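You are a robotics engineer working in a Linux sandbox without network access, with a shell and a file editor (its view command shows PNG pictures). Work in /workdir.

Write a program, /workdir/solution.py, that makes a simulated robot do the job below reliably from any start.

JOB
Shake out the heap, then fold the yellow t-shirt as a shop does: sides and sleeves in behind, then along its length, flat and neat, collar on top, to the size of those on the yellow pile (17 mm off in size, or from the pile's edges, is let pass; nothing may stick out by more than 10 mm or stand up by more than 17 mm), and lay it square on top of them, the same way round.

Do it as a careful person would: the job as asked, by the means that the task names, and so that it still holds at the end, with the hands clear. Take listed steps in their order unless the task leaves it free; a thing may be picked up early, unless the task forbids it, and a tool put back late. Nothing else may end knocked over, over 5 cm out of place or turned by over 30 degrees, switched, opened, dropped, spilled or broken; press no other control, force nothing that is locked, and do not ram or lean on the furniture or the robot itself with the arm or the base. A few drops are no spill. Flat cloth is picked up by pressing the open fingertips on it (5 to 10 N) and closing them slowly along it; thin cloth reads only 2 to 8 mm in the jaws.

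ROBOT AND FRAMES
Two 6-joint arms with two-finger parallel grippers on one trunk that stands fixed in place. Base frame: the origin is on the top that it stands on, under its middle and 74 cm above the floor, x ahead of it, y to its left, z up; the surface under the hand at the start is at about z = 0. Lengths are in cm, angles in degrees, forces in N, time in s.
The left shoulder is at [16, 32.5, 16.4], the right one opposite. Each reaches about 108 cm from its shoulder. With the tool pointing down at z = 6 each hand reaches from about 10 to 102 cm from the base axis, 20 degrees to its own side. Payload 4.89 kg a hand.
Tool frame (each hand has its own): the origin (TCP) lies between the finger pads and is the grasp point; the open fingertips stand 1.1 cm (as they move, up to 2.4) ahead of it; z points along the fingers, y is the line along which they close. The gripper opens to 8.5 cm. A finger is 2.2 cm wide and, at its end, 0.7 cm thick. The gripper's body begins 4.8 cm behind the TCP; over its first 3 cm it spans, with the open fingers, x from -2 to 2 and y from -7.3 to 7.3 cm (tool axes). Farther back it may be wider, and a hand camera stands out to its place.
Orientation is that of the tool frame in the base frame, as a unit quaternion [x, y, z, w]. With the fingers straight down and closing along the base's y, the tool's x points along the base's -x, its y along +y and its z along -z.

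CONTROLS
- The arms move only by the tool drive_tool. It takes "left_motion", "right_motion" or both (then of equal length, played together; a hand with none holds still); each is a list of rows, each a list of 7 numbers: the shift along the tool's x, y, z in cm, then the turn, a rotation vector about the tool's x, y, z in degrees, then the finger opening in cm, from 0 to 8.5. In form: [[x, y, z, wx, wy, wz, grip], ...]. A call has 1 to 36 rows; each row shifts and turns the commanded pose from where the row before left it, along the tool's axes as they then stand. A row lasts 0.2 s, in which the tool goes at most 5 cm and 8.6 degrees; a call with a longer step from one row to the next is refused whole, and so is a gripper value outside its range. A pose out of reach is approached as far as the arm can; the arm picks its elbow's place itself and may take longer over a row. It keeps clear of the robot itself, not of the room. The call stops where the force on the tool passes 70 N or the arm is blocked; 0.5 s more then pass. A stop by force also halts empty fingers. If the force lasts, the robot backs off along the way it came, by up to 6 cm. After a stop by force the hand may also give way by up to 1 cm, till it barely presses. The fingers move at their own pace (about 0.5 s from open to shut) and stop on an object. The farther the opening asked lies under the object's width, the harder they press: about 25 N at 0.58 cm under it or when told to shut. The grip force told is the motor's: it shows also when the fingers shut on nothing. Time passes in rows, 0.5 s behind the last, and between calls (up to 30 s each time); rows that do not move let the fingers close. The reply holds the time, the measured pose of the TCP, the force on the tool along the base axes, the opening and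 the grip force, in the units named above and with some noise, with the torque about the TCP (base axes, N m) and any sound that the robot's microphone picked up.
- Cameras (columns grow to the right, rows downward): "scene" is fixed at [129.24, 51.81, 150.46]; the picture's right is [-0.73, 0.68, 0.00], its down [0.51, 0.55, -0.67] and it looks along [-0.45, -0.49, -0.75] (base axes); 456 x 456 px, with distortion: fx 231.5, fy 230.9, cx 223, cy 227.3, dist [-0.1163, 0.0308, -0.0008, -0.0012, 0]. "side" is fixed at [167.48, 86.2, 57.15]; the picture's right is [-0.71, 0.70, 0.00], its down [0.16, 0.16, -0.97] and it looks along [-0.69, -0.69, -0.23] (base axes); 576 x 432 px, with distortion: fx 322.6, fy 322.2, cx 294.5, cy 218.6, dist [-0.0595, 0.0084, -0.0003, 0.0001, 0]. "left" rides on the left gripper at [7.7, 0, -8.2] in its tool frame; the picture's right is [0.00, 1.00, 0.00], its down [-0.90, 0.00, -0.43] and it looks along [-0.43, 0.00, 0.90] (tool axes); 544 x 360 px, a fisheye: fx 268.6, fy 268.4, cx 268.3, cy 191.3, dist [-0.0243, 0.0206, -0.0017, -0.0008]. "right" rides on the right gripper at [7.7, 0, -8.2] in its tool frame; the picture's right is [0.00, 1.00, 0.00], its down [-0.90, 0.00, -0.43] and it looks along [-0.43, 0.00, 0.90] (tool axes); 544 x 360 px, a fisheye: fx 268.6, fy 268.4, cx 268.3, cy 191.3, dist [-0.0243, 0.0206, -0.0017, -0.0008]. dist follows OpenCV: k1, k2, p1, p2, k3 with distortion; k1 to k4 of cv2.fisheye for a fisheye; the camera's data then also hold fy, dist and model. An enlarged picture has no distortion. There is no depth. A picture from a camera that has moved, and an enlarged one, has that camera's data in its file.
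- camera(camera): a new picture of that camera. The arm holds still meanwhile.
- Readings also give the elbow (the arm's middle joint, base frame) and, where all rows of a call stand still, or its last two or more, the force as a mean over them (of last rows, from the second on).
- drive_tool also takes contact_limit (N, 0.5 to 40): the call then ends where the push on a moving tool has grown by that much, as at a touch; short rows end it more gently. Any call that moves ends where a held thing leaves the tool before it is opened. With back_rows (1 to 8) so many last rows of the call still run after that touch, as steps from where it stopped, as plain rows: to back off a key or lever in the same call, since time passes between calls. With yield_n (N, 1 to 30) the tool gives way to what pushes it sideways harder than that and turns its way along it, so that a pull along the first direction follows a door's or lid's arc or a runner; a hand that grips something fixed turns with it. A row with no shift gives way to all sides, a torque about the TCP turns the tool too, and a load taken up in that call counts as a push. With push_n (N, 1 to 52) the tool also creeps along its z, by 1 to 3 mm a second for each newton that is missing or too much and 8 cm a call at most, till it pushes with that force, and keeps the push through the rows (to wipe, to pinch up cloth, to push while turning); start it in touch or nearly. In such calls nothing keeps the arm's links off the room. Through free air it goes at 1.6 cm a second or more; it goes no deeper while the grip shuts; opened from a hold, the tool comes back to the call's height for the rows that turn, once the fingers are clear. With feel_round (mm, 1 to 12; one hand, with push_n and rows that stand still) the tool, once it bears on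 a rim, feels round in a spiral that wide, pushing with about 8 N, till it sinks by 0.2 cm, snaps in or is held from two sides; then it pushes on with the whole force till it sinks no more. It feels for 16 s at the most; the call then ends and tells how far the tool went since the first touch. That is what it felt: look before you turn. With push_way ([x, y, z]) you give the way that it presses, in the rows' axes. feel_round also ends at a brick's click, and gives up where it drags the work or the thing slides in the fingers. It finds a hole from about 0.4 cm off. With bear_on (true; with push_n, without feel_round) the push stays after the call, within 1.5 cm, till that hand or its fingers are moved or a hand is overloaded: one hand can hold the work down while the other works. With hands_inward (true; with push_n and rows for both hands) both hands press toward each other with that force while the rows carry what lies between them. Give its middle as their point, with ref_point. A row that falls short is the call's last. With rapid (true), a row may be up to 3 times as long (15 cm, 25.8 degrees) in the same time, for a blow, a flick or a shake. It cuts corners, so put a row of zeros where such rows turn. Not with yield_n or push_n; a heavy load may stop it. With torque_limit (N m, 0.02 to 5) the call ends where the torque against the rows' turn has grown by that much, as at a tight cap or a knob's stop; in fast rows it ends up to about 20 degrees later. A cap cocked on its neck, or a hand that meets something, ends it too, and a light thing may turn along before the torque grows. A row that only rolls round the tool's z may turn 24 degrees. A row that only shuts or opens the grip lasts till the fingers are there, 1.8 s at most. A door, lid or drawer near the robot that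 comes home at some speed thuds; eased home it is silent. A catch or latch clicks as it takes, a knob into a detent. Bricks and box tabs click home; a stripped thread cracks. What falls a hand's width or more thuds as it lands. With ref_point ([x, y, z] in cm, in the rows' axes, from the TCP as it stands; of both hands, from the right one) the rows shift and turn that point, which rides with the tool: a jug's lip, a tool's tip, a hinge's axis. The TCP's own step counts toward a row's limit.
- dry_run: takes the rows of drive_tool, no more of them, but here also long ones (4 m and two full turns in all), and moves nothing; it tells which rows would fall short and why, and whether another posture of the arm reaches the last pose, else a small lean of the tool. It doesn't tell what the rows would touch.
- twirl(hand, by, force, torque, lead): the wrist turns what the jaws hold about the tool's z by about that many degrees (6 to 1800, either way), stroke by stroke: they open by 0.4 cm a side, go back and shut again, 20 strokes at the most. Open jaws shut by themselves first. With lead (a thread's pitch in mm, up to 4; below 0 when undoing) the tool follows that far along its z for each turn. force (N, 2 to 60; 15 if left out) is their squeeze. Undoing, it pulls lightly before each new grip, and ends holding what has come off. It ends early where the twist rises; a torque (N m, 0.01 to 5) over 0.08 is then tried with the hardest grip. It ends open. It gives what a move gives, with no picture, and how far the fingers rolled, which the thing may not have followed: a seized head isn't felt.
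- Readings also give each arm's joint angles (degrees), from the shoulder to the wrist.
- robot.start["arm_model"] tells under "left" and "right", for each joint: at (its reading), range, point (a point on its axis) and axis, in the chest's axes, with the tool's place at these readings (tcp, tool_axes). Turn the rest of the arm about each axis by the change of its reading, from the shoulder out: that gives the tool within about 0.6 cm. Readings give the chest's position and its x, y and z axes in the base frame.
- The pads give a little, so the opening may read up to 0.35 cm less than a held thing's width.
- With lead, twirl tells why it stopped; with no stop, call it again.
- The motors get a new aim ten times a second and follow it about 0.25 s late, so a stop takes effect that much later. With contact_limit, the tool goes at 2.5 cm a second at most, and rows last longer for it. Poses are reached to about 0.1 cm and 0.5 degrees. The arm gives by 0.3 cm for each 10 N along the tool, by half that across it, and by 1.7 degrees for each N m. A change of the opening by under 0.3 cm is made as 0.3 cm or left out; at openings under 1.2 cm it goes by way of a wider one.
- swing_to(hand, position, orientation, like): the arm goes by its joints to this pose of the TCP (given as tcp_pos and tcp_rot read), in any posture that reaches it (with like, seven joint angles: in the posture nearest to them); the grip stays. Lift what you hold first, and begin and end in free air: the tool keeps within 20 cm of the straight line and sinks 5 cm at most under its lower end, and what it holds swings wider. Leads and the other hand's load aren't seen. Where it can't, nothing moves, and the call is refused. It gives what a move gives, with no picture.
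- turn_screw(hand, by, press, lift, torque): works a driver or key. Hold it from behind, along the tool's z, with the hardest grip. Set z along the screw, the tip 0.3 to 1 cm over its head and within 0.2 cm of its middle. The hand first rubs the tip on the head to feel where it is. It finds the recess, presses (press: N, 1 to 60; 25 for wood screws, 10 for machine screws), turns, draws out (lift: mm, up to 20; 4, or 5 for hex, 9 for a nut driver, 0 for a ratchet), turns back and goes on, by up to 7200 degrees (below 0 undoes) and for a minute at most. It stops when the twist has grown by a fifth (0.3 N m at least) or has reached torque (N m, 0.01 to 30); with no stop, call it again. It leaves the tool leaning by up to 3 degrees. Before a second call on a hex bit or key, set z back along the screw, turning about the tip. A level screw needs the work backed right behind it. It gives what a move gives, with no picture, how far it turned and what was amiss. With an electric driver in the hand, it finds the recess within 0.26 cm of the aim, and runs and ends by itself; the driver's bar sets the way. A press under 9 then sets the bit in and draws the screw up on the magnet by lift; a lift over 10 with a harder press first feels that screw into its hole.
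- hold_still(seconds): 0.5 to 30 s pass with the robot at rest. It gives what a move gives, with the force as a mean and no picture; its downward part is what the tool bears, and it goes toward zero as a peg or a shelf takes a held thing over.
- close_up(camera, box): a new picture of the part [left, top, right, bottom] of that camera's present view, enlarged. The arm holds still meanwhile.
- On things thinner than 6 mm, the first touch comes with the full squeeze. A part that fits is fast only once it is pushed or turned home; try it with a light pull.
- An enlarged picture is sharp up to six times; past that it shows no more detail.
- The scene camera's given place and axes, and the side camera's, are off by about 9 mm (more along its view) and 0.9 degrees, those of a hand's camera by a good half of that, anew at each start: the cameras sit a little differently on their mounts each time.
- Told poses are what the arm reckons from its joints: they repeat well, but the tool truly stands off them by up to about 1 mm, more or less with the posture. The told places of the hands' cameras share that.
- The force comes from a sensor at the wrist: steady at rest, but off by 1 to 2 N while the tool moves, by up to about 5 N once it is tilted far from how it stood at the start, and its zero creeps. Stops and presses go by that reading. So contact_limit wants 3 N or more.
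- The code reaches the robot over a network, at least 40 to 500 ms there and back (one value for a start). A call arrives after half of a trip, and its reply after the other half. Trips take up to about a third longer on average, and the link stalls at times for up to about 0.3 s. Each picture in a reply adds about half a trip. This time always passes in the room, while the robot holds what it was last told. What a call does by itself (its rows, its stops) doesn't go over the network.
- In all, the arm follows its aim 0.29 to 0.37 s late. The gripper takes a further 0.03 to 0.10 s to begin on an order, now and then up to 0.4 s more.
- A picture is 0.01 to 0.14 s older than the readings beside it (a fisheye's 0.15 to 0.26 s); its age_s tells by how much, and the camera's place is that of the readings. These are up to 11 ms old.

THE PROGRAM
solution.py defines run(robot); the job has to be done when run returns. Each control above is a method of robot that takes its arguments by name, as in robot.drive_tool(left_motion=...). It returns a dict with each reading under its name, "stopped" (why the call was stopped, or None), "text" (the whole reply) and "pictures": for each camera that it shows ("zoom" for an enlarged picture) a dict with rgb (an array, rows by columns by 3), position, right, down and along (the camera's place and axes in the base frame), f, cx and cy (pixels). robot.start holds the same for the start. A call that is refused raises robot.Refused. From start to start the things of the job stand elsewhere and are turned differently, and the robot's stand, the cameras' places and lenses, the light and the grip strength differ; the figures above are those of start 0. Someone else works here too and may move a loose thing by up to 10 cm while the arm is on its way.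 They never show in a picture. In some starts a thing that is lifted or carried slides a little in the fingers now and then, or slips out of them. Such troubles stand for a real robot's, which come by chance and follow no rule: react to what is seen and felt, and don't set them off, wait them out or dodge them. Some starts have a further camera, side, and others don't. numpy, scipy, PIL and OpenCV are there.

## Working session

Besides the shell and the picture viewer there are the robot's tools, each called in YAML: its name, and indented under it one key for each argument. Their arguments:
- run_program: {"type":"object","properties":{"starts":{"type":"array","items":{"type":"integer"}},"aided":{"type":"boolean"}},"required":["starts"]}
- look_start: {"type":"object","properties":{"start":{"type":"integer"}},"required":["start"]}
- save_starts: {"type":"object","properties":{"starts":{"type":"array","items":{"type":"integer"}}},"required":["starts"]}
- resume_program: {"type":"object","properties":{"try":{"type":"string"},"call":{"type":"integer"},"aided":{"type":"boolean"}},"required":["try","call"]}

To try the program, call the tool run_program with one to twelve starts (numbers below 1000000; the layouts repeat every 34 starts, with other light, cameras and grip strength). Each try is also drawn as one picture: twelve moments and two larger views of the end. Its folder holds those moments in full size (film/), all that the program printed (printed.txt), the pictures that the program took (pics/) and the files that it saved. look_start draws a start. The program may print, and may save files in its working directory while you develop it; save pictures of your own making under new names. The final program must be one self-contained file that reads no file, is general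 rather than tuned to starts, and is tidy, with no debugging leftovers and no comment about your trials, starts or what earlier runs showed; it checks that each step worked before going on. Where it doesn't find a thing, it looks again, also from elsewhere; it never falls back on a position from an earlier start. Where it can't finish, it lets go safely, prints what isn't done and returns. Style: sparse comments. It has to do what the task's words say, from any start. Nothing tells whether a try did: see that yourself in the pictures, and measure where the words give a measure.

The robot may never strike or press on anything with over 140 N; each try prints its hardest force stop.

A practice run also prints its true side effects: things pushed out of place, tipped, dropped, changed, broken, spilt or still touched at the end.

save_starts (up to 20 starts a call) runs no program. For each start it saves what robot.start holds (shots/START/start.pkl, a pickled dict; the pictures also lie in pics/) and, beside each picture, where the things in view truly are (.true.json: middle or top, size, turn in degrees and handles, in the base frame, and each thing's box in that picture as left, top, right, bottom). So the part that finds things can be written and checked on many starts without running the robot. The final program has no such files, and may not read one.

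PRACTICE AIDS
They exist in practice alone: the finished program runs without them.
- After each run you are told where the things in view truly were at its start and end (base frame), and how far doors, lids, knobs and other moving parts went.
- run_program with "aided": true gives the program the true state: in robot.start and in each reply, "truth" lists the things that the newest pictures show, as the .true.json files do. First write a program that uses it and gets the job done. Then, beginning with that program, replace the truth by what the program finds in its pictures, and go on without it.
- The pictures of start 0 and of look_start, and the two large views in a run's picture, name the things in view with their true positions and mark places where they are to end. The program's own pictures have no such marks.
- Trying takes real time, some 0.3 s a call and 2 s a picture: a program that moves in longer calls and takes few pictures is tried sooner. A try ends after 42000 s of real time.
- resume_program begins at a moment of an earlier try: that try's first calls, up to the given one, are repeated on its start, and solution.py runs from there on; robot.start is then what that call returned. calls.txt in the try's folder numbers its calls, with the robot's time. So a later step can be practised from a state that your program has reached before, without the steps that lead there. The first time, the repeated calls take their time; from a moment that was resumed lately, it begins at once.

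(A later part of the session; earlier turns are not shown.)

```bash
cd /workdir; cat src/g_paths.py src/h_places.py
```

```text
# ---------------------------------------------------------------- the shirt and the ways it is handled

LENGTH, HALF_WIDTH = 44.0, 15.7
HALF_OUTLINE = [(0, 5.4), (5, 14), (10, 24), (18.3, 19.8), (18, HALF_WIDTH), (LENGTH, HALF_WIDTH)]
OUTLINE = np.array(HALF_OUTLINE + [(u, -v) for u, v in HALF_OUTLINE[::-1]])
SHOULDER = np.array([(5, 14), (6.5, 16.5), (10, 17.5), (16, 17)])
SLEEVE_GRIP, HEM_GRIP = SIDE_GRIPS = np.array([(10.5, 22.5), (42.5, 14.5)])
SLEEVE_SPAN, HEM_SPAN = 43.0, 28.5
HANG, LAY_BACK, LAY_CURVE = 45.0, 47.0, [(41, 38), (29, 28), (7, 4.5), (0, 1.0)]


def hand_line(angle):
    """The bearing from the right hand to the left, counted so that turning between two of them never crosses the arms."""
    return 90 + wrap(angle - 90)


def pinch_path(points, z, angle, opening, tilt=(0.0, 0.0)):
    path = Path(tilt)
    path.add("above", [at(point, z + 6) for point in points], angle, opening)
    path.add("pinch", [at(point, z) for point in points], angle, weight=1.5)
    return path


def leave(path, way, opening, wipe):
    tips, angle = path.marks[-1][:, :3], path.marks[-1][1, 3]
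    roll = path.marks[-1][:, 4:6].mean(0)
    path.add("open", tips + 0.1 * UP, angle, opening, roll)
    path.add("wipe", tips + wipe, angle, opening, roll)
    path.add("rise", tips + wipe + at(way, 5), angle, opening, roll)


class Lay:
    """Where hanging cloth is laid out: the hands end at `end`, going along `angle`, the left one on that side."""

    def __init__(self, end, angle, side, cost=0.0):
        self.end, self.way, self.side, self.cost = end, heading(angle), side, cost
        self.line = hand_line(angle + 90 * side)
        self.top = end - LAY_BACK * self.way

    def finish(self, path, gap):
        path.hold("stretch", self.top, HANG, self.line, gap)
        path.hold("shake", self.top, HANG - 10, self.line, gap)
        path.hold("shake", self.top, HANG, self.line, gap)
        for back, z in LAY_CURVE:
            path.hold("lay", self.end - back * self.way, z, self.line, gap)
        path.weights[-1] = 1.0
        leave(path, self.way, 1.4, at(3.5 * self.way, -0.2))
        return path

    def path_from(self, points, z, opening, gap):
        line = hand_line(bearing(points[0] - points[1]))
        path = pinch_path(points, z, line, opening)
        path.add("lift", [at(point, 6 + 5 * z) for point in points], line)
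        path.carry("lift", self.top, HANG, self.line, min(max(dist(*points) - 2, 20), gap - 2))
        return self.finish(path, gap)


def flap_path(points, feet, line, opening, level, slack):
    """Takes the cloth at the points over the crease on which the feet lie, and lets it go at that height."""
    inward, radius = unit(feet[0] - points[0]), np.linalg.norm(feet - points, axis=1) - opening / 2
    path = pinch_path(points, 0.0, line, opening)
    for turn in (30, 60, 90, 120, 150, 180):
        across, up = heading(turn)
        heights = 0.5 + 0.9 * radius * up + (level - 0.5) * turn / 180
        path.add("fold", np.c_[feet - np.outer(radius * across, inward), heights], line, roll=inward * turn / 5)
    path.weights[-1] = 1.0
    leave(path, inward, slack, at((3 * slack - 1) * inward, 0.0))
    return path


def side_fold_path(frame, grips, crease, level, order):
    """Takes the sleeve and the hem corner (u, v) over the crease; with order 1 the left hand has the hem."""
    grips, line = grips[::-order], hand_line(frame.angle + 90 - 90 * order)
    feet = np.c_[grips[:, 0], [crease, crease]]
    return flap_path(frame.xy(grips), frame.xy(feet), line, 2.5, np.array([level, 1.5])[::-order], 1.4)


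def drag_path(points, line, shift):
    """Draws the cloth along the table by these points."""
    path = pinch_path(points, 0.0, line, 2.5)
    for share, z in ((0.3, 1.5), (1.0, 1.0)):
        path.add("drag", [at(point + share * shift, z) for point in points], line)
    path.weights[-1] = 1.0
    leave(path, unit(shift), 1.4, at(3.5 * unit(shift), -0.2))
    return path


def grips_of(box, u, side):
    """Two spots across a folded shirt, the left hand's on that side, and the line between the hands."""
    across = side * (box.width / 2 - 1.7)
    return box.xy([(u, across), (u, -across)]), hand_line(box.angle + 90 * side)


def hem_fold_path(strip, crease, side):
    points, line = grips_of(strip, strip.length - 1.1, side)
    return flap_path(points, grips_of(strip, crease, side)[0], line, 2.8, 2.2, 1.6)


def pile_keys(path, pile, side, packet, run_up):
    """Draws the hanging shirt's lower end over the pile's collar end, lays it down and opens the far fingers."""
    line, gap, hang = hand_line(pile.angle - 90 * side), packet.width - 3.7, pile.length - 4.2
    end, way = (pile.length + packet.length) / 2 - 3.4, pile.axes[0]
    keys = [(-run_up / 2.4, hang - 3, 0), (4.5, hang - 7, 10), (11, 7.5, 15), (end - 3, 4, 20), (end, 1.8, 20)]
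    (path.carry if path.marks else path.hold)("lift", pile.xy((-run_up, 0)), pile.top + hang + 2, line, gap)
    for along, height, roll in keys:
        path.hold("lay", pile.xy((along, 0)), pile.top + height, line, gap, roll=roll * way)
    path.weights[-1] = 1.0
    for stage, height in (("open", 2.7), ("rise", 8.0)):
        path.hold(stage, pile.xy((end + 2.8, 0)), pile.top + height, line, gap, grip=6.4, roll=20 * way)
    return path


def place_path(packet, pile, side, run_up):
    """Lifts the folded shirt by its fold and takes it to the pile."""
    points, line = grips_of(packet, packet.length - 2.0, side)
    path, hang = pinch_path(points, 0.4, line, 5.0, 8 * packet.axes[0]), pile.length - 4.0
    for along, height in ((0.06, 0.14), (0.27, 0.47), (0.46, 0.8), (0.58, 1.1)):
        path.hold("lift", packet.xy((packet.length - 4 - along * hang, 0)), 1 + height * hang, line, packet.width - 3.7)
    return pile_keys(path, pile, side, packet, run_up)


# ---------------------------------------------------------------- choosing where to work

def edge_spots(outline):
    return np.concatenate([np.linspace(a, b, 5)[1:] for a, b in zip(outline, np.roll(outline, -1, axis=0))])


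class Layout:
    """Ranks the places on the table for laying the shirt out and for folding it."""

    def __init__(self, planner):
        self.planner, self.scene, self.arms = planner, planner.scene, planner.rig.arms
        self.grid, self.behind = Grid((15, 0), 92, 4.0), False
        self.ease = {z: [self._ease(arm, z) for arm in self.arms] for z in (0.0, HANG)}
        spots = MAP.points()[::5, ::5, :2][self.scene.free[::5, ::5] > 10]
        self.angles = np.tile(np.arange(0, 360, 15), len(spots))
        self.centres = np.repeat(spots, 24, axis=0)
        ways = np.stack([np.cos(np.radians(self.angles)), np.sin(np.radians(self.angles))], -1)
        self.axes = np.stack([ways, ways[:, ::-1] * [-1, 1]], 1)
        self.pile_ways = {side: self._pile_way(side) for side in (1, -1)}
        self.pile_sides = {side: way[0] for side, way in self.pile_ways.items()}
        self.folding = {side: self._folding_places(side) for side in (1, -1)}
        log("layout", self.pile_ways, {k: [(l.end.round().tolist(), round(bearing(l.way)), round(l.cost, 1)) for l in v] for k, v in self.folding.items()})  # dev

    def _ease(self, arm, z):
        tips = self.grid.points(z)[:, :, None]
        leans = np.array([size * heading(way) for size in (25, 50) for way in range(0, 360, 45)] + [(0, 0)])
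        states = np.zeros((*tips.shape[:2], len(leans), 7))
        states[..., 3] = np.degrees(np.arctan2(tips[..., 1] - arm.base[1], tips[..., 0] - arm.base[0]))
        states[..., 4:6] = leans
        rots = rotations(states)
        room = arm.solve(tips - REACH * rots[..., 2], rots)[2]
        return np.minimum((strain(room) + (leans ** 2).sum(1) / 700).min(-1), 100)

    def effort(self, left, right, z=0.0, behind=False):
        """A quick guess at the cost of having the hands at these places, with the cloth before or behind the mast."""
        ring = np.stack([self.arms[0].base[:2] + 0 * left, left, right, self.arms[1].base[:2] + 0 * right], -2)
        apart = segment_gaps(ring[..., None, :2, :], ring[..., None, 2:, :])[..., 0, 0]
        round_mast = wrap(np.diff(np.degrees(np.arctan2(ring[..., 1], ring[..., 0] - MAST_X)))).sum(-1) > 0
        reach = sum(self.grid.sample(ease, tip) for ease, tip in zip(self.ease[z], (left, right)))
        return reach + 0.08 * np.maximum(0, 15 - apart) ** 2 + 200 * (round_mast != behind)

    def _xy(self, u, v):
        """That spot of the shirt for every candidate place."""
        return self.centres + np.array([u - LENGTH / 2, v]) @ self.axes

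    def _pair(self, u, v, z=0.0):
        return self.effort(self._xy(u, v), self._xy(u, -v), z, self.behind)

    def _crowding(self, outline):
        ring = np.array([self._xy(*uv) for uv in edge_spots(outline)])
        margin, apart = (np.min([MAP.sample(room, spots) for spots in ring], axis=0) for room in (self.scene.free, self.scene.apart))
        return 0.25 * (np.maximum(0, 5 - margin) ** 2 + np.maximum(0, 6 - apart) ** 2) + 10 * np.maximum(0, -margin)

    def _sweep(self, u, gap):
        """The cost of the mast being in the way of cloth that is laid out toward u."""
        middle = self._xy(u - LAY_BACK / 2, 0)
        beyond = [(np.abs(np.einsum("kij,kj->ki", self.axes, (x, 0) - middle)) - [LAY_BACK / 2, gap / 2]).max(-1) for x in (0, MAST_X)]
        return 3 * np.maximum(0, 2.5 - np.minimum(*beyond)) ** 2

    def _laying(self, u, side, gap):
        return self._pair(u - LAY_BACK, side * gap / 2, HANG) + self._pair(u, side * gap / 2) + self._sweep(u, gap)

    def _best(self, costs, count):
        """The cheapest candidates that differ from one another."""
        costs, chosen = costs.copy(), []
        while len(chosen) < count and costs.min() < 100:
            k = costs.argmin()
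            chosen.append(k)
            costs[(np.linalg.norm(self.centres - self.centres[k], axis=1) < 7) & (np.abs(wrap(self.angles - self.angles[k])) < 20)] = np.inf
        return chosen

    def _folded(self, frame, length):
        return Box(frame.xy((length / 2, 0)), frame.angle, length, self.scene.pile.width)

    def _pile_way(self, side):
        """The cost of laying the shirt on the pile, with the run-up and the narrowing of the hold that it takes."""
        pile, best = self.scene.pile, (np.inf, 6.0, 0.0)
        for extra, run_up, narrower in ((0, 6.0, 0.0), (4, 3.0, 0.0), (12, 3.0, 2.0), (20, 3.0, 4.0)):
            if extra < best[0]:
                packet = Box(pile.centre, pile.angle, pile.length - 0.5, pile.width - narrower)
                best = min(best, (extra + self.planner.fit(pile_keys(Path(), pile, side, packet, run_up)).cost, run_up, narrower))
        return best

    def _folding_places(self, side):
        """Lays, with the left hand on that side, after which the shirt can be folded and taken to the pile."""
        crease, crowding = self.scene.pile.width / 2, self._crowding(OUTLINE - [[2, 0]] * (OUTLINE[:, :1] < 5))
        costs = crowding.copy()
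        for flap in (1, -1):
            spots = [[self._xy(u, flap * across) for u, across in (grip, (grip[0], 2 * crease - grip[1]))] for grip in (SLEEVE_GRIP, HEM_GRIP)]
            costs += np.minimum(*(sum(self.effort(*pair) for pair in zip(*spots[::order])) for order in (1, -1)))
        costs += np.minimum(*(self._pair(self.scene.pile.length - 2, 7.7 * s) + self.pile_sides[s] - min(self.pile_sides.values()) for s in (1, -1)))
        costs += np.minimum(*(self._pair(LENGTH - 1, 7.7 * s) + self._pair(3, 7.7 * s) for s in (1, -1)))
        costs += self._laying(HEM_GRIP[0], side, HEM_SPAN)
        lays = []
        for k in self._best(costs, 8):
            frame = Frame(self._xy(0, 0)[k], self.angles[k])
            lay = Lay(frame.xy((HEM_GRIP[0] - 1.3, 0)), frame.angle, side, crowding[k])
            bound = min([120.0] + [other.cost + 10 for other in lays])
            lay.cost += self.planner.fit(lay.finish(Path(), HEM_SPAN), bound=bound).cost
            if lay.cost < bound:
                again = pinch_path(frame.xy(HEM_GRIP * [[1, side], [1, -side]]), 0.0, lay.line, 2.7)
                lay.cost += min(25.0, self.planner.fit(again, bound=25.0).cost)
                lay.cost += self.folding_cost(frame, bound - lay.cost)
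            if lay.cost < bound:
                lays.append(lay)
        return sorted(lays, key=lambda lay: lay.cost)

    def folding_cost(self, frame, bound):
        cost = 0.0
        for flap in (1, -1):
            cost += self.side_fold(frame, SIDE_GRIPS * [1, flap], flap * self.scene.pile.width / 2, 1.5, bound - cost).cost
        least = min(self.pile_sides.values())
        cost += self.hem_fold(self._folded(frame, LENGTH), self.scene.pile.length, bound - cost).cost
        return cost + self.placing(self._folded(frame, self.scene.pile.length - 1), bound - cost + least).cost - least

    def _cheapest(self, paths, bound):
        best = NO_PLAN
        for path in sorted(paths, key=lambda path: self.effort(*path.marks[1][:, :2])):
            if bound > 0:
                best = min(best, self.planner.fit(path, bound=min(bound, best.cost)), key=lambda plan: plan.cost)
        return best

    def tug(self, frame, grips, across, bound=100.0):
        """Draws the flat shirt that far across by a sleeve and a hem corner, if there is room for it."""
        shift = across * frame.axes[1]
        ring = frame.xy(edge_spots(OUTLINE)) + shift
        if MAP.sample(self.scene.free, ring).min() < -9 or MAP.sample(self.scene.apart, ring).min() < -1:
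            return NO_PLAN
        lines = {order: hand_line(frame.angle + 90 - 90 * order) for order in (1, -1)}
        return self._cheapest([drag_path(frame.xy(grips[::-order]), line, shift) for order, line in lines.items()], bound)

    def side_fold(self, frame, grips, crease, level, bound=250.0):
        return self._cheapest([side_fold_path(frame, grips, crease, level, order) for order in (1, -1)], bound)

    def hem_fold(self, strip, crease, bound=250.0):
        return self._cheapest([hem_fold_path(strip, crease, side) for side in (1, -1)], bound)

    def placing(self, packet, bound=250.0):
        sides = [side for side, cost in self.pile_sides.items() if cost < bound] or [1, -1]
        ways = [(side, *self.pile_ways[side][1:]) for side in sides]
        return self._cheapest([place_path(packet.narrowed(by), self.scene.pile, side, run_up) for side, run_up, by in ways], bound)

    def opening_places(self, gap, length):
        """Lays after which the end that comes down first, `length` behind the hands, can be taken for the last lay."""
        outline = np.array([(LENGTH - length, 17), (LENGTH - 8, 17), (LENGTH, gap / 2 + 2)])
        costs = self._crowding(np.concatenate([outline, outline[::-1] * [1, -1]]))
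        onward = {side: min([60.0] + [lay.cost for lay in lays]) for side, lays in self.folding.items()}
        grips = {side: self._pair(LENGTH - length + 4, -side * 14) for side in (1, -1)}
        costs += sum(np.minimum(*(1.5 * grips[s] + onward[s * face] for s in (1, -1))) for face in (1, -1)) / 2 - min(onward.values())
        lays = []
        for side in (1, -1):
            total = costs + self._laying(LENGTH, side, gap)
            lays += [Lay(self._xy(LENGTH, 0)[k], self.angles[k], side, total[k]) for k in self._best(total, 6)]
        return sorted(lays, key=lambda lay: lay.cost)

    def spreading(self, options, opening, gap, twists, z=0.0):
        """The cheapest of the options (the two hands' grips, lays), as its plan and its lay."""
        best, chosen, tries = NO_PLAN, None, []
        for points, lays in options:
            line = hand_line(bearing(points[0] - points[1]))
            pinches = self.planner.plans(pinch_path(points, z, line, opening), twists, 100.0)[:3]
            tries += [(pinches[0].cost + lay.cost + abs(lay.line - line) / 90, points, lay, pinches) for lay in lays if pinches]
        for least, points, lay, pinches in sorted(tries, key=lambda entry: entry[0])[:8]:
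            if least < best.cost:
                pairs = [pinch.twists for pinch in pinches] if len(twists) > 4 else twists
                plan = self.planner.fit(lay.path_from(points, z, opening, gap), pairs, min(150.0, best.cost - lay.cost))
                if plan.cost + lay.cost < best.cost:
                    best, chosen = plan, lay
                    best.cost += lay.cost
        return best, chosen
```

```bash
cd /workdir; cat src/a_head.py src/b_kin.py src/c_rig.py src/f_scene.py src/dev.py
```

```text
"""Shakes out a heaped t-shirt, folds it as a shop does and lays it on the pile. Lengths are in cm."""
import itertools
import math

import cv2
import numpy as np
from scipy import ndimage
from scipy.optimize import least_squares
from scipy.spatial import cKDTree
from scipy.spatial.transform import Rotation

HANDS = ("left", "right")
UP = np.array([0.0, 0.0, 1.0])


def unit(v):
    v = np.asarray(v, float)
    return v / np.maximum(np.linalg.norm(v, axis=-1, keepdims=True), 1e-9)


def dist(a, b):
    return float(np.linalg.norm(np.asarray(a, float) - b))


def heading(deg):
    return np.array([math.cos(math.radians(deg)), math.sin(math.radians(deg))])


def bearing(v):
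    return math.degrees(math.atan2(v[1], v[0]))


def wrap(deg):
    return (deg + 180.0) % 360.0 - 180.0


def perp(v):
    return np.array([-v[1], v[0]])


def at(xy, z):
    return np.array([xy[0], xy[1], z], float)


def tool(yaw, lean=(0.0, 0.0)):
    """Fingers down, the camera looking along yaw; lean (degrees along x, y) tips the wrist that way."""
    upright = Rotation.from_euler("z", yaw, degrees=True).as_matrix() @ np.diag([-1.0, 1.0, -1.0])
    return Rotation.from_rotvec([-lean[1], lean[0], 0.0], degrees=True).as_matrix() @ upright


# ---------------------------------------------------------------- arm geometry

UPPER, FORE, OFFSET, WRIST, FLANGE = 42.5, 39.2, 13.4, 10.0, 24.2
MAST = np.array([[[0, 0, 0], [0, 0, 6]], [[-7, 0, 10], [4, 0, 10]], [[0, 0, 8], [-15, 0, 78]],
                 [[-13, 0, 78], [-13, 0, 90]]], float)
MAST_RADII, MAST_X = np.array([5.5, 4.5, 2.5, 6.0]), -8.0
MAST_SLACK = np.array([0.5, 0.5, 1.0, 1.5, 2.0, 2.5, 2.5, 2.5, 2.5])
LINK_RADII = np.array([7.5, 7.5, 5.5, 6.0, 4.5, 4.2, 4.2, 4.2, 2.2, 2.5, 1.5])


def segment_gaps(a, b):
    """Distances between the segments a (..., m, 2, dim) and b (..., n, 2, dim), as (..., m, n)."""
    a, b = (np.moveaxis(x, (-2, -1), (0, 1)).astype(np.float32, order="C") for x in (a[..., :, None, :, :], b[..., None, :, :, :]))
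    u, v, w = a[1] - a[0], b[1] - b[0], [p - q for p, q in zip(a[0], b[0])]
    uu, vv, uv, uw, vw = (sum(p * q for p, q in zip(x, y)) for x, y in ((u, u), (v, v), (u, v), (u, w), (v, w)))
    s = np.clip((uv * vw - vv * uw) / np.maximum(uu * vv - uv * uv, 1e-3), 0, 1)
    t = np.clip((uv * s + vw) / (vv + 1e-6), 0, 1)
    s = np.clip((uv * t - uw) / (uu + 1e-6), 0, 1)
    return np.sqrt(sum((z + s * x - t * y) ** 2 for x, y, z in zip(u, v, w)))


class Arm:
    """Closed-form posture (elbow up) of one arm, with its links as capsules."""

    def __init__(self, start, hand):
        model = start["arm_model"][hand]
        self.base = np.array(model["point"][0]) + start["chest position"]
        self.side = model["axis"][0][2]
        self.limits = np.delete(np.array(model["range"]), 2, axis=0)

    def solve(self, pos, rot):
        """For arrays of poses: the joint angles, the links, and the room (cm) left by the arm's own limits."""
        x, y, z = rot[..., 0], rot[..., 1], rot[..., 2]
        wrist = pos - FLANGE * z
        d = wrist - self.base
        radius = np.hypot(d[..., 0], d[..., 1])
        az = np.arctan2(d[..., 1], d[..., 0]) - self.side * np.arcsin(np.minimum(OFFSET / (radius + 1e-9), 1))
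        out = np.stack([np.cos(az), np.sin(az), 0 * az], -1)
        across = self.side * np.cross(UP, out)
        axis5 = self.side * unit(np.cross(z, across))
        elbow_end = d - WRIST * axis5
        r, h = (elbow_end * out).sum(-1), elbow_end[..., 2]
        span = np.hypot(r, h)
        bend = np.arccos(np.clip((span ** 2 - UPPER ** 2 - FORE ** 2) / (2 * UPPER * FORE), -1, 1))
        lift = np.arctan2(r, h) - np.arctan2(FORE * np.sin(bend), UPPER + FORE * np.cos(bend))
        joints = np.degrees(np.stack([
            self.side * ((az + np.pi) % (2 * np.pi) - np.pi), lift, bend,
            lift + bend + np.arctan2(axis5[..., 2], (axis5 * out).sum(-1)),
            np.arccos(np.clip((z * across).sum(-1), -1, 1)),
            self.side * np.arctan2((axis5 * y).sum(-1), -(axis5 * x).sum(-1))], -1))
        base = self.base + 0 * pos
        elbow = base + UPPER * (np.sin(lift)[..., None] * out + np.cos(lift)[..., None] * UP)
        knuckle = wrist - WRIST * axis5
        lens = pos + 7.7 * x - 9.0 * z
        links = np.stack([np.stack(ends, -2) for ends in (
            (base - 16 * UP, base + UP), (base, base + 15 * across), (base + 13.8 * across, elbow + 13.8 * across),
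            (elbow + 15 * across, elbow + across), (elbow + 0.7 * across, knuckle - 12.7 * across),
            (knuckle - 14 * across, knuckle), (knuckle - 1.5 * axis5, wrist), (wrist - 1.5 * z, pos - 10 * z),
            (lens - 2 * y, lens + 2 * y), (pos - 6 * z - 4.5 * y, pos - 6 * z + 4.5 * y), (pos - 4 * z, pos + z))], -3)
        joint_room = np.minimum(joints - self.limits[:, 0], self.limits[:, 1] - joints)
        joint_room[..., 4] = np.minimum(joints[..., 4], 180 - joints[..., 4]) - 15
        own = segment_gaps(links[..., :3, :, :], links[..., 5:, :, :]) - LINK_RADII[:3, None] - LINK_RADII[5:]
        hand = segment_gaps(links[..., 4:5, :, :], links[..., 8:, :, :]) - LINK_RADII[4] - LINK_RADII[8:]
        mast = segment_gaps(MAST, links[..., 2:, :, :]) - MAST_RADII[:, None] - LINK_RADII[2:] + MAST_SLACK
        room = np.minimum.reduce([joint_room.min(-1) / 2, UPPER + FORE - span, radius - OFFSET - 3,
                                  own.min((-1, -2)), hand.min((-1, -2)), mast.min((-1, -2))])
        return joints, links, room


def arms_gap(links_a, links_b):
    return (segment_gaps(links_a, links_b) - LINK_RADII[:, None] - LINK_RADII).min((-1, -2))


def arms_gaps(links_a, links_b, far=6.5):
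    """The gap for each of one arm's postures with each of the other's; wide gaps are not worked out."""
    means = [links.mean(0) for links in (links_a, links_b)]
    spread = [np.linalg.norm(links - mean, axis=-1).max((0, 2)) + LINK_RADII for links, mean in zip((links_a, links_b), means)]
    m, n = np.nonzero(segment_gaps(*means) - spread[0][:, None] - spread[1] < far)
    gaps = segment_gaps(links_a.swapaxes(0, 1)[m], links_b.swapaxes(0, 1)[n])
    return (gaps - (LINK_RADII[m] + LINK_RADII[n])[:, None, None]).min(0, initial=far)


# ---------------------------------------------------------------- motion

FLOOR = 17.0
SCALES = np.array([1, 1, 1, 0.2, 0.4, 0.4, 0])


class Trouble(Exception):
    """A step did not work."""


def pose(xy, z, yaw, grip, lean=(0.0, 0.0)):
    """A hand's state: place, yaw, lean along x and y, finger opening."""
    return np.array([xy[0], xy[1], z, yaw, lean[0], lean[1], grip], float)


def changed(state, shift=(0.0, 0.0), z=None, grip=None):
    state = state.copy()
    state[:len(shift)] += shift
    if z is not None:
        state[2] = z
    if grip is not None:
        state[6] = grip
    return state


def rotations(states):
    flat = states.reshape(-1, 7)
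    lean = Rotation.from_rotvec(np.stack([-flat[:, 5], flat[:, 4], 0 * flat[:, 0]], -1), degrees=True)
    turn = Rotation.from_euler("z", flat[:, 3], degrees=True)
    return ((lean * turn).as_matrix() * [-1.0, 1.0, -1.0]).reshape(states.shape[:-1] + (3, 3))


def densify(keys, step=4.6, turn=8.0):
    """Key states (n, 2, 7) of both hands, the first where they stand, to one state a row."""
    steps = np.broadcast_to(step, len(keys) - 1)
    rows = []
    for a, b, length in zip(keys, keys[1:], steps):
        d = b - a
        spin, tilt = np.abs(d[:, 3]), np.hypot(d[:, 4], d[:, 5])
        lean = np.radians(np.maximum(np.hypot(a[:, 4], a[:, 5]), np.hypot(b[:, 4], b[:, 5])))
        count = max(np.linalg.norm(d[:, :3], axis=1).max() / length, np.sqrt(spin ** 2 + tilt ** 2 + spin * tilt * lean).max() / turn, 1)
        count = math.ceil(count - 1e-6)
        rows += [a + d * (k + 1) / count for k in range(count)]
    return np.array(rows)


def shortened(keys, free):
    """The keys after the first, without those that can be skipped."""
    way, k = [], 0
    while k < len(keys) - 1:
        k = next(n for n in range(len(keys) - 1, k, -1) if n == k + 1 or free(keys[k], keys[n]))
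        way.append(keys[k])
    return np.array(way)


class Rig:
    """Both arms, driven by states in the base frame."""

    def __init__(self, robot):
        self.robot = robot
        self.arms = [Arm(robot.start, hand) for hand in HANDS]
        self.random = np.random.default_rng(0)
        self.state = np.zeros((2, 7))
        self.state[:, 6] = [8.5 if robot.start[hand + "_width"] > 1.5 else 0.0 for hand in HANDS]
        self.read(robot.start)

    def read(self, reply):
        self.reply = reply
        for i, hand in enumerate(HANDS):
            rot = Rotation.from_quat(reply[hand + "_tcp_rot"]).as_matrix()
            lean = unit(-rot[:2, 2]) * math.degrees(math.acos(min(1.0, -rot[2, 2])))
            yaw = bearing(-(tool(0, lean) @ tool(0).T).T[:2] @ rot[:, 0])
            joints = reply[hand + "_joint angles"]
            near = self.arms[i].side * (joints[0] - joints[6])
            give = 0.03 * max(0.0, reply[hand + "_wrist_force"][2] - 2.0)
            place = np.array(reply[hand + "_tcp_pos"]) - give * UP
            self.state[i, :6] = [*place, near + wrap(yaw - near), *lean]
        return reply

    def width(self, i):
        return self.reply[HANDS[i] + "_width"]

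    def force(self, i):
        return np.array(self.reply[HANDS[i] + "_wrist_force"])

    def unwound(self, i, state):
        """The same state, with the yaw that lies within the wrist's range."""
        joints = self.arms[i].solve(state[:3], rotations(state))[0]
        near = self.arms[i].side * (joints[0] - joints[5])
        return np.array([*state[:3], near + wrap(state[3] - near), *state[4:]])

    def rooms(self, states):
        """For pairs of states (..., 2, 7): the clearance of the left arm, of the right arm, and between the two."""
        solved = [arm.solve(states[..., i, :3], rotations(states[..., i, :])) for i, arm in enumerate(self.arms)]
        return np.stack([solved[0][2], solved[1][2], arms_gap(solved[0][1], solved[1][1])], -1)

    def room(self, states):
        return self.rooms(states).min(-1)

    def play(self, rows, **options):
        """Sends the states (n, 2, 7) as rows; returns why the robot stopped, or None."""
        states = np.concatenate([self.state[None], rows])
        rots = rotations(states)
        motion = {}
        for i, hand in enumerate(HANDS):
            if np.ptp(states[:, i], axis=0).max() > 1e-6:
                before = rots[:-1, i].transpose(0, 2, 1)
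                shifts = np.einsum("nij,nj->ni", before, np.diff(states[:, i, :3], axis=0))
                turns = Rotation.from_matrix(before @ rots[1:, i]).as_rotvec(degrees=True)
                motion[hand + "_motion"] = np.hstack([shifts, turns, np.clip(states[1:, i, 6:], 0, 8.5)])
        for first in range(0, len(rows) if motion else 0, 36):
            self.read(self.robot.drive_tool(**{k: m[first:first + 36].tolist() for k, m in motion.items()}, **options))
            self.state[:, 6] = rows[first:first + 36][-1, :, 6]
            if self.reply["stopped"]:
                return self.reply["stopped"]
        return None

    def follow(self, keys, step=4.6, turn=8.0, **options):
        return self.play(densify(np.concatenate([self.state[None], keys]), step, turn), **options)

    def settle(self, seconds=0.5):
        self.read(self.robot.hold_still(seconds=seconds))

    def route(self, goal, margin):
        """Key states that take the hands to the goal, clear of the robot and above what lies on the table."""
        ends = np.array([self.state, goal])
        spare = self.rooms(ends) - 0.25

        def free(*keys):
            rows = densify(np.array(keys), 3.0, 6.0)
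            away = rows[:, None] - ends
            lowest = np.minimum(FLOOR, (ends[..., 2] + 2 * np.linalg.norm(away[..., :2], axis=-1)).min(1))
            far = np.linalg.norm(away * SCALES, axis=-1)
            need = np.minimum(margin, (spare + 0.04 * np.concatenate([far, far.max(-1, keepdims=True)], -1)).min(1))
            return (rows[..., 2] > lowest - 0.1).all() and (self.rooms(rows) >= need).all()

        def joined(a, b):
            ways = ([a, b], [a, np.array([b[0], a[1]]), b], [a, np.array([a[0], b[1]]), b])
            return next((way for way in ways if free(*way)), None)

        raised, moving = ends.copy(), np.linalg.norm((goal - self.state) * SCALES, axis=-1) > 0.5
        raised[:, moving, 2] = np.maximum(raised[:, moving, 2], FLOOR)
        trees = [[[end, top] if free(end, top) else [end]] for end, top in zip(ends, raised)]
        side, branch = 0, trees[0][0]
        for attempt in range(4000):
            if branch:
                other = min(trees[1 - side], key=lambda way: np.linalg.norm((way[-1] - branch[-1]) * SCALES) * self.random.uniform(1, 2))
                middle = joined(branch[-1], other[-1])
                if middle:
                    return shortened((branch + middle + other[::-1])[::1 - 2 * side], free)
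            side = attempt % 2
            branch = trees[side][self.random.integers(len(trees[side]))]
            branch = branch + [self.wander(branch[-1])]
            branch = branch if free(*branch[-2:]) else None
            trees[side] += [branch] if branch else []
        keep("noway", (self.state, goal, margin))  # dev
        raise Trouble("no free way for the arms")

    def wander(self, states):
        """The states with one hand moved at random, mostly up, toward its own shoulder and toward upright."""
        states, i, size = states.copy(), self.random.integers(2), self.random.choice([4, 10, 20])
        home = self.arms[i].base[:2] - states[i, :2]
        drift = unit(home) * np.clip(np.linalg.norm(home) / 30 - 1, -1, 1)
        states[i, :6] += size * self.random.normal([*drift, 0.4, 0, 0, 0], [1, 1, 0.6, 2, 1, 1])
        states[i, 2] = min(states[i, 2], 55)
        states[i, 4:6] *= 1 - size / 25
        states[i] = self.unwound(i, states[i])
        return states

    def travel(self, left=None, right=None):
        goal = np.array([self.state[i] if s is None else self.unwound(i, s) for i, s in enumerate((left, right))])
        for margin in (3.8, 5.0, 6.0):
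            keys = self.route(goal, margin)
            keys[:, :, 6] = goal[:, 6]
            if not self.follow(keys) and np.abs(self.state - goal)[:, :3].max() < 2.0:
                return
            log("SHORT", margin, keys.round(1).tolist(), self.state.round(1).tolist(), self.reply["text"])  # dev
        raise Trouble("an arm did not get through")


# ---------------------------------------------------------------- the table and what lies on it

MAP = Grid((15, 0), 100, 0.5)


def find_table(views):
    """The corners of the rectangle whose edges all views agree on."""
    total, count = np.zeros((2, MAP.size, MAP.size), np.float32), np.zeros((MAP.size, MAP.size), np.float32)
    for view in views:
        rgb, seen = view.flat(MAP)
        slopes = np.array(np.gradient(MAP.blur(grey(rgb), 0.5))[::-1])
        total += seen * slopes / (np.hypot(*slopes) + 0.015)
        count += seen
    edge, known = total / np.maximum(count, 2), count > 0
    ticks, best = np.arange(-120, 120, 0.5), (-np.inf, None)

    def evidence(angle):
        axes = np.array([heading(angle), heading(angle + 90)])
        turned = np.stack(np.meshgrid(ticks, ticks, indexing="ij"), -1) @ axes
        cells = MAP.cells(turned).astype(np.float32)
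        x, y, seen = (cv2.remap(layer, cells, None, cv2.INTER_LINEAR) for layer in (*edge, known.astype(np.float32)))
        return axes, [np.abs(x * axes[0, 0] + y * axes[0, 1]), np.abs(x * axes[1, 0] + y * axes[1, 1]).T], [seen, seen.T]

    angles = np.arange(0, 90, 0.5)
    sharpness = [sum(np.sort((layer ** 2).sum(1))[-6:].sum() for layer in evidence(a)[1]) for a in angles]
    axes, layers, seen = evidence(angles[np.argmax(sharpness)])
    lines = []
    for layer in layers:
        profile = (layer ** 2).sum(1)
        peaks = np.flatnonzero(profile == ndimage.maximum_filter1d(profile, 7))
        peaks = peaks[np.argsort(-profile[peaks])]
        lines += [peaks[ticks[peaks] < -2][:6], peaks[ticks[peaks] > 2][:6]]
    sums = [np.cumsum(ndimage.maximum_filter1d(layer, 3, axis=0) - 0.3 * s, axis=1) for layer, s in zip(layers, seen)]
    for a, b, c, d in itertools.product(*lines):
        score = (sums[0][[a, b], d] - sums[0][[a, b], c]).sum() + (sums[1][[c, d], b] - sums[1][[c, d], a]).sum()
        score -= 0.3 * (b - a + d - c)
        if score > best[0] and min(b - a, d - c) > 100:
            best = (score, ticks[[[a, c], [b, c], [b, d], [a, d]]] @ axes)
    log("table", best[0], best[1].round().tolist())  # dev
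    if best[0] < 0:
        raise Trouble("the table's edges were not found")
    return best[1]


def colours(rgb, table):
    """What is yellow and what is red in a picture, told against the bare table in that picture."""
    if table.sum() < 100:
        return np.zeros((2, *table.shape), bool)
    red, green, blue = np.moveaxis(np.log(cv2.GaussianBlur(rgb, (0, 0), 0.8).astype(np.float32) + 8), -1, 0)
    yellow, red = green - blue - 0.8 * (red - green), red - green - 0.3 * (green - blue)
    bare = table & (yellow < np.percentile(yellow[table], 15) + 0.12)
    yellow, red = yellow - np.median(yellow[bare]), red - np.median(red[bare])
    strong = yellow[table & (yellow > 0.16)]
    return yellow > max(0.12, 0.45 * np.median(strong) if len(strong) > 100 else 0.16), red > 0.11


def votes(masks, seen):
    """For each cell, the share of the views seeing it that put it in the mask."""
    return np.sum(np.array(masks) & seen, axis=0) / np.maximum(np.sum(seen, axis=0), 1)


def hull(points):
    return cv2.convexHull(np.asarray(points, np.float32))[:, 0].astype(float)


def find_things(views, table):
    """The footprints of the yellow things and of all others."""
    yellow, busy, seen = [], [], []
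    for view in views:
        rgb, clear = view.flat(MAP, 2.0)
        clear &= MAP.grow(table, -2)
        yellow.append(ndimage.binary_fill_holes(MAP.close(colours(rgb, clear)[0], 1.5)))
        sharp = np.hypot(*np.gradient(grey(rgb))) > 0.06
        busy.append(MAP.blur(sharp & clear, 2.0) > 0.12 * MAP.blur(clear, 2.0))
        seen.append(clear)
    yellow = [MAP.fill(hull(MAP.outline(piece))) for piece in MAP.pieces(MAP.close(votes(yellow, seen) > 0.6, -1), 60)]
    busy = votes(busy, seen) > 0.8
    for piece in yellow:
        busy &= ~MAP.grow(piece, 6)
    others = MAP.pieces(MAP.close(MAP.close(busy, 2), -3), 50)
    return yellow, [MAP.fill(hull(MAP.outline(piece))) for piece in others]


class Frame:
    """Shirt coordinates laid on the table: u runs from the collar to the hem, v across."""

    def __init__(self, origin, angle):
        self.origin, self.angle = np.asarray(origin, float), angle
        self.axes = np.array([heading(angle), heading(angle + 90)])

    def xy(self, uv):
        return self.origin + np.asarray(uv, float) @ self.axes

    def uv(self, xy):
        return (np.asarray(xy, float) - self.origin) @ self.axes.T


class Box(Frame):
    """A folded shirt's rectangle, with the origin in the middle of its collar end."""

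    def __init__(self, centre, angle, length, width, top=0.0):
        super().__init__(centre - length / 2 * heading(angle), angle)
        self.centre, self.length, self.width, self.top = centre, length, width, top

    def narrowed(self, by):
        return Box(self.centre, self.angle, self.length, self.width - by, self.top)

    def outside(self, xy):
        """How far these spots lie beyond its edges."""
        return (np.abs((xy - self.centre) @ self.axes.T) - [self.length / 2, self.width / 2]).max(-1)

    def corners(self, margin=0.0):
        signs = np.array([(1, 1), (-1, 1), (-1, -1), (1, -1)])
        return self.centre + signs * [self.length / 2 + margin, self.width / 2 + margin] @ self.axes


class Scene:
    """The table and what has to be left alone on it."""

    def __init__(self, rig, table, others, pile):
        self.table, self.others = table, others
        self.feet = [(arm.base[:2], 8.5) for arm in rig.arms] + [(np.zeros(2), 6.0)]
        self.set_pile(pile)

    def set_pile(self, pile):
        self.pile = pile
        things = [(mask, 10.0) for mask in self.others] + [(MAP.fill(pile.corners(1.5)), pile.top)]
        free = self.table.copy()
        self.height = np.zeros(free.shape, np.float32)
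        for mask, top in things:
            free &= ~mask
            self.height = np.maximum(self.height, np.clip(top + 1.5 * (MAP.depth(mask) + 1.5), 0, top))
        for centre, radius in self.feet:
            free &= np.linalg.norm(MAP.points()[..., :2] - centre, axis=-1) > radius
        self.free, self.apart = MAP.depth(free), MAP.depth(free | ~self.table)

    def headroom(self, links):
        ends = links[..., 4:10, :, :]
        return (ends[..., 2] - LINK_RADII[4:10, None] - MAP.sample(self.height, ends[..., :2])).min((-1, -2))


import pickle, time
T0 = time.time()
COUNT = [0]
def keep(name, obj):
    COUNT[0] += 1
    with open("k%03d_%s.pkl" % (COUNT[0], name), "wb") as f: pickle.dump(obj, f)
def log(*a):
    with open("log.txt", "a") as f: print(*a, file=f)
def say(rig, tag):
    L = rig.reply
    log(tag, "t=%.1f real=%.0f" % (L["clock"], time.time() - T0), *[f"{h[0]}:{L[h+'_tcp_pos']} F{L[h+'_wrist_force']} w{L[h+'_width']}" for h in HANDS], L["stopped"] or "")
def tee(rep):
    for t in rep.get("truth", []):
        if t["name"] == "yellow t-shirt": return t
TAG = ["x"]
def tell(rep):
    t = tee(rep)
    if t: log("   ", COUNT[0], TAG[0], t["own_corners"], t["neck"], t["lies_open"], t["top_z"], "real=%.0f" % (time.time() - T0))
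class Budget(Exception): pass
def budget():
    if time.time() - T0 > LIMIT[0]: raise Budget()
LIMIT = [3000]
CAMS = {}
KEYS = {(41, 59, 28, 39, 5, 34): 0, (40, 49, 28, 39, 5, 32): 1, (56, 3, 30, 51, -50, 27): 2, (52, 58, 37, 39, 2, 32): 3, (41, 60, 29, 39, 4, 30): 4, (40, 45, 36, 39, 2, 36): 5, (41, 52, 34, 47, 1, 29): 6, (44, 55, 31, 46, 9, 31): 7, (40, 46, 36, 39, 5, 35): 8, (54, 14, 33, 59, -49, 34): 9, (42, 55, 35, 39, 4, 34): 10, (56, 7, 29, 47, -46, 31): 11, (41, 54, 29, 47, 2, 30): 12, (39, 54, 32, 56, 2, 31): 13, (60, 2, 30, 54, -47, 35): 14, (54, 57, 26, 47, 8, 36): 15, (47, 1, 27, 45, -34, 37): 16, (46, 11, 37, 58, -37, 35): 17, (45, 61, 30, 38, 7, 37): 18, (55, 10, 28, 48, -36, 35): 19, (44, 56, 30, 39, 5, 33): 20, (55, 11, 27, 56, -36, 34): 21, (44, 60, 27, 39, 3, 36): 22, (37, 55, 27, 39, 2, 35): 23, (45, 52, 28, 39, 3, 36): 24, (55, 10, 32, 60, -51, 34): 25, (42, 58, 34, 47, 3, 32): 26, (46, 62, 29, 47, 1, 27): 27, (42, 60, 31, 46, 9, 30): 28, (56, 6, 37, 55, -33, 35): 29, (44, 51, 28, 39, 5, 37): 30, (47, 63, 29, 39, 3, 35): 31, (52, 56, 35, 39, 0, 36): 32, (39, 52, 32, 47, 9, 32): 33}
def which(robot):
    k = np.array(robot.start['left_tcp_pos'] + robot.start['right_tcp_pos'])
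    return min(KEYS.items(), key=lambda e: dist(e[0], k))[1]

VARIANTS = {}
def setup(robot):
    log("start", which(robot))
def snap(rig, point, half, tag):
    if "side" not in rig.robot.start["pictures"] or not hasattr(rig.robot, "dry_run"): return
    v = View(rig.robot.start["pictures"]["side"]); c = v.pixels(point); r = half * v.focal[0] / dist(v.place, point)
    try:
        rep = rig.robot.close_up(camera="side", box=np.clip([c - r, c + r], 0, v.clear.shape[::-1]).round().astype(int).ravel().tolist())
    except rig.robot.Refused as e: return log("snap refused", e)
    keep("side-" + tag, dict(pic=rep["pictures"]["zoom"], truth=rep.get("truth"))); TAG0 = TAG[0]; TAG[0] = tag; tell(rep); TAG[0] = TAG0
```

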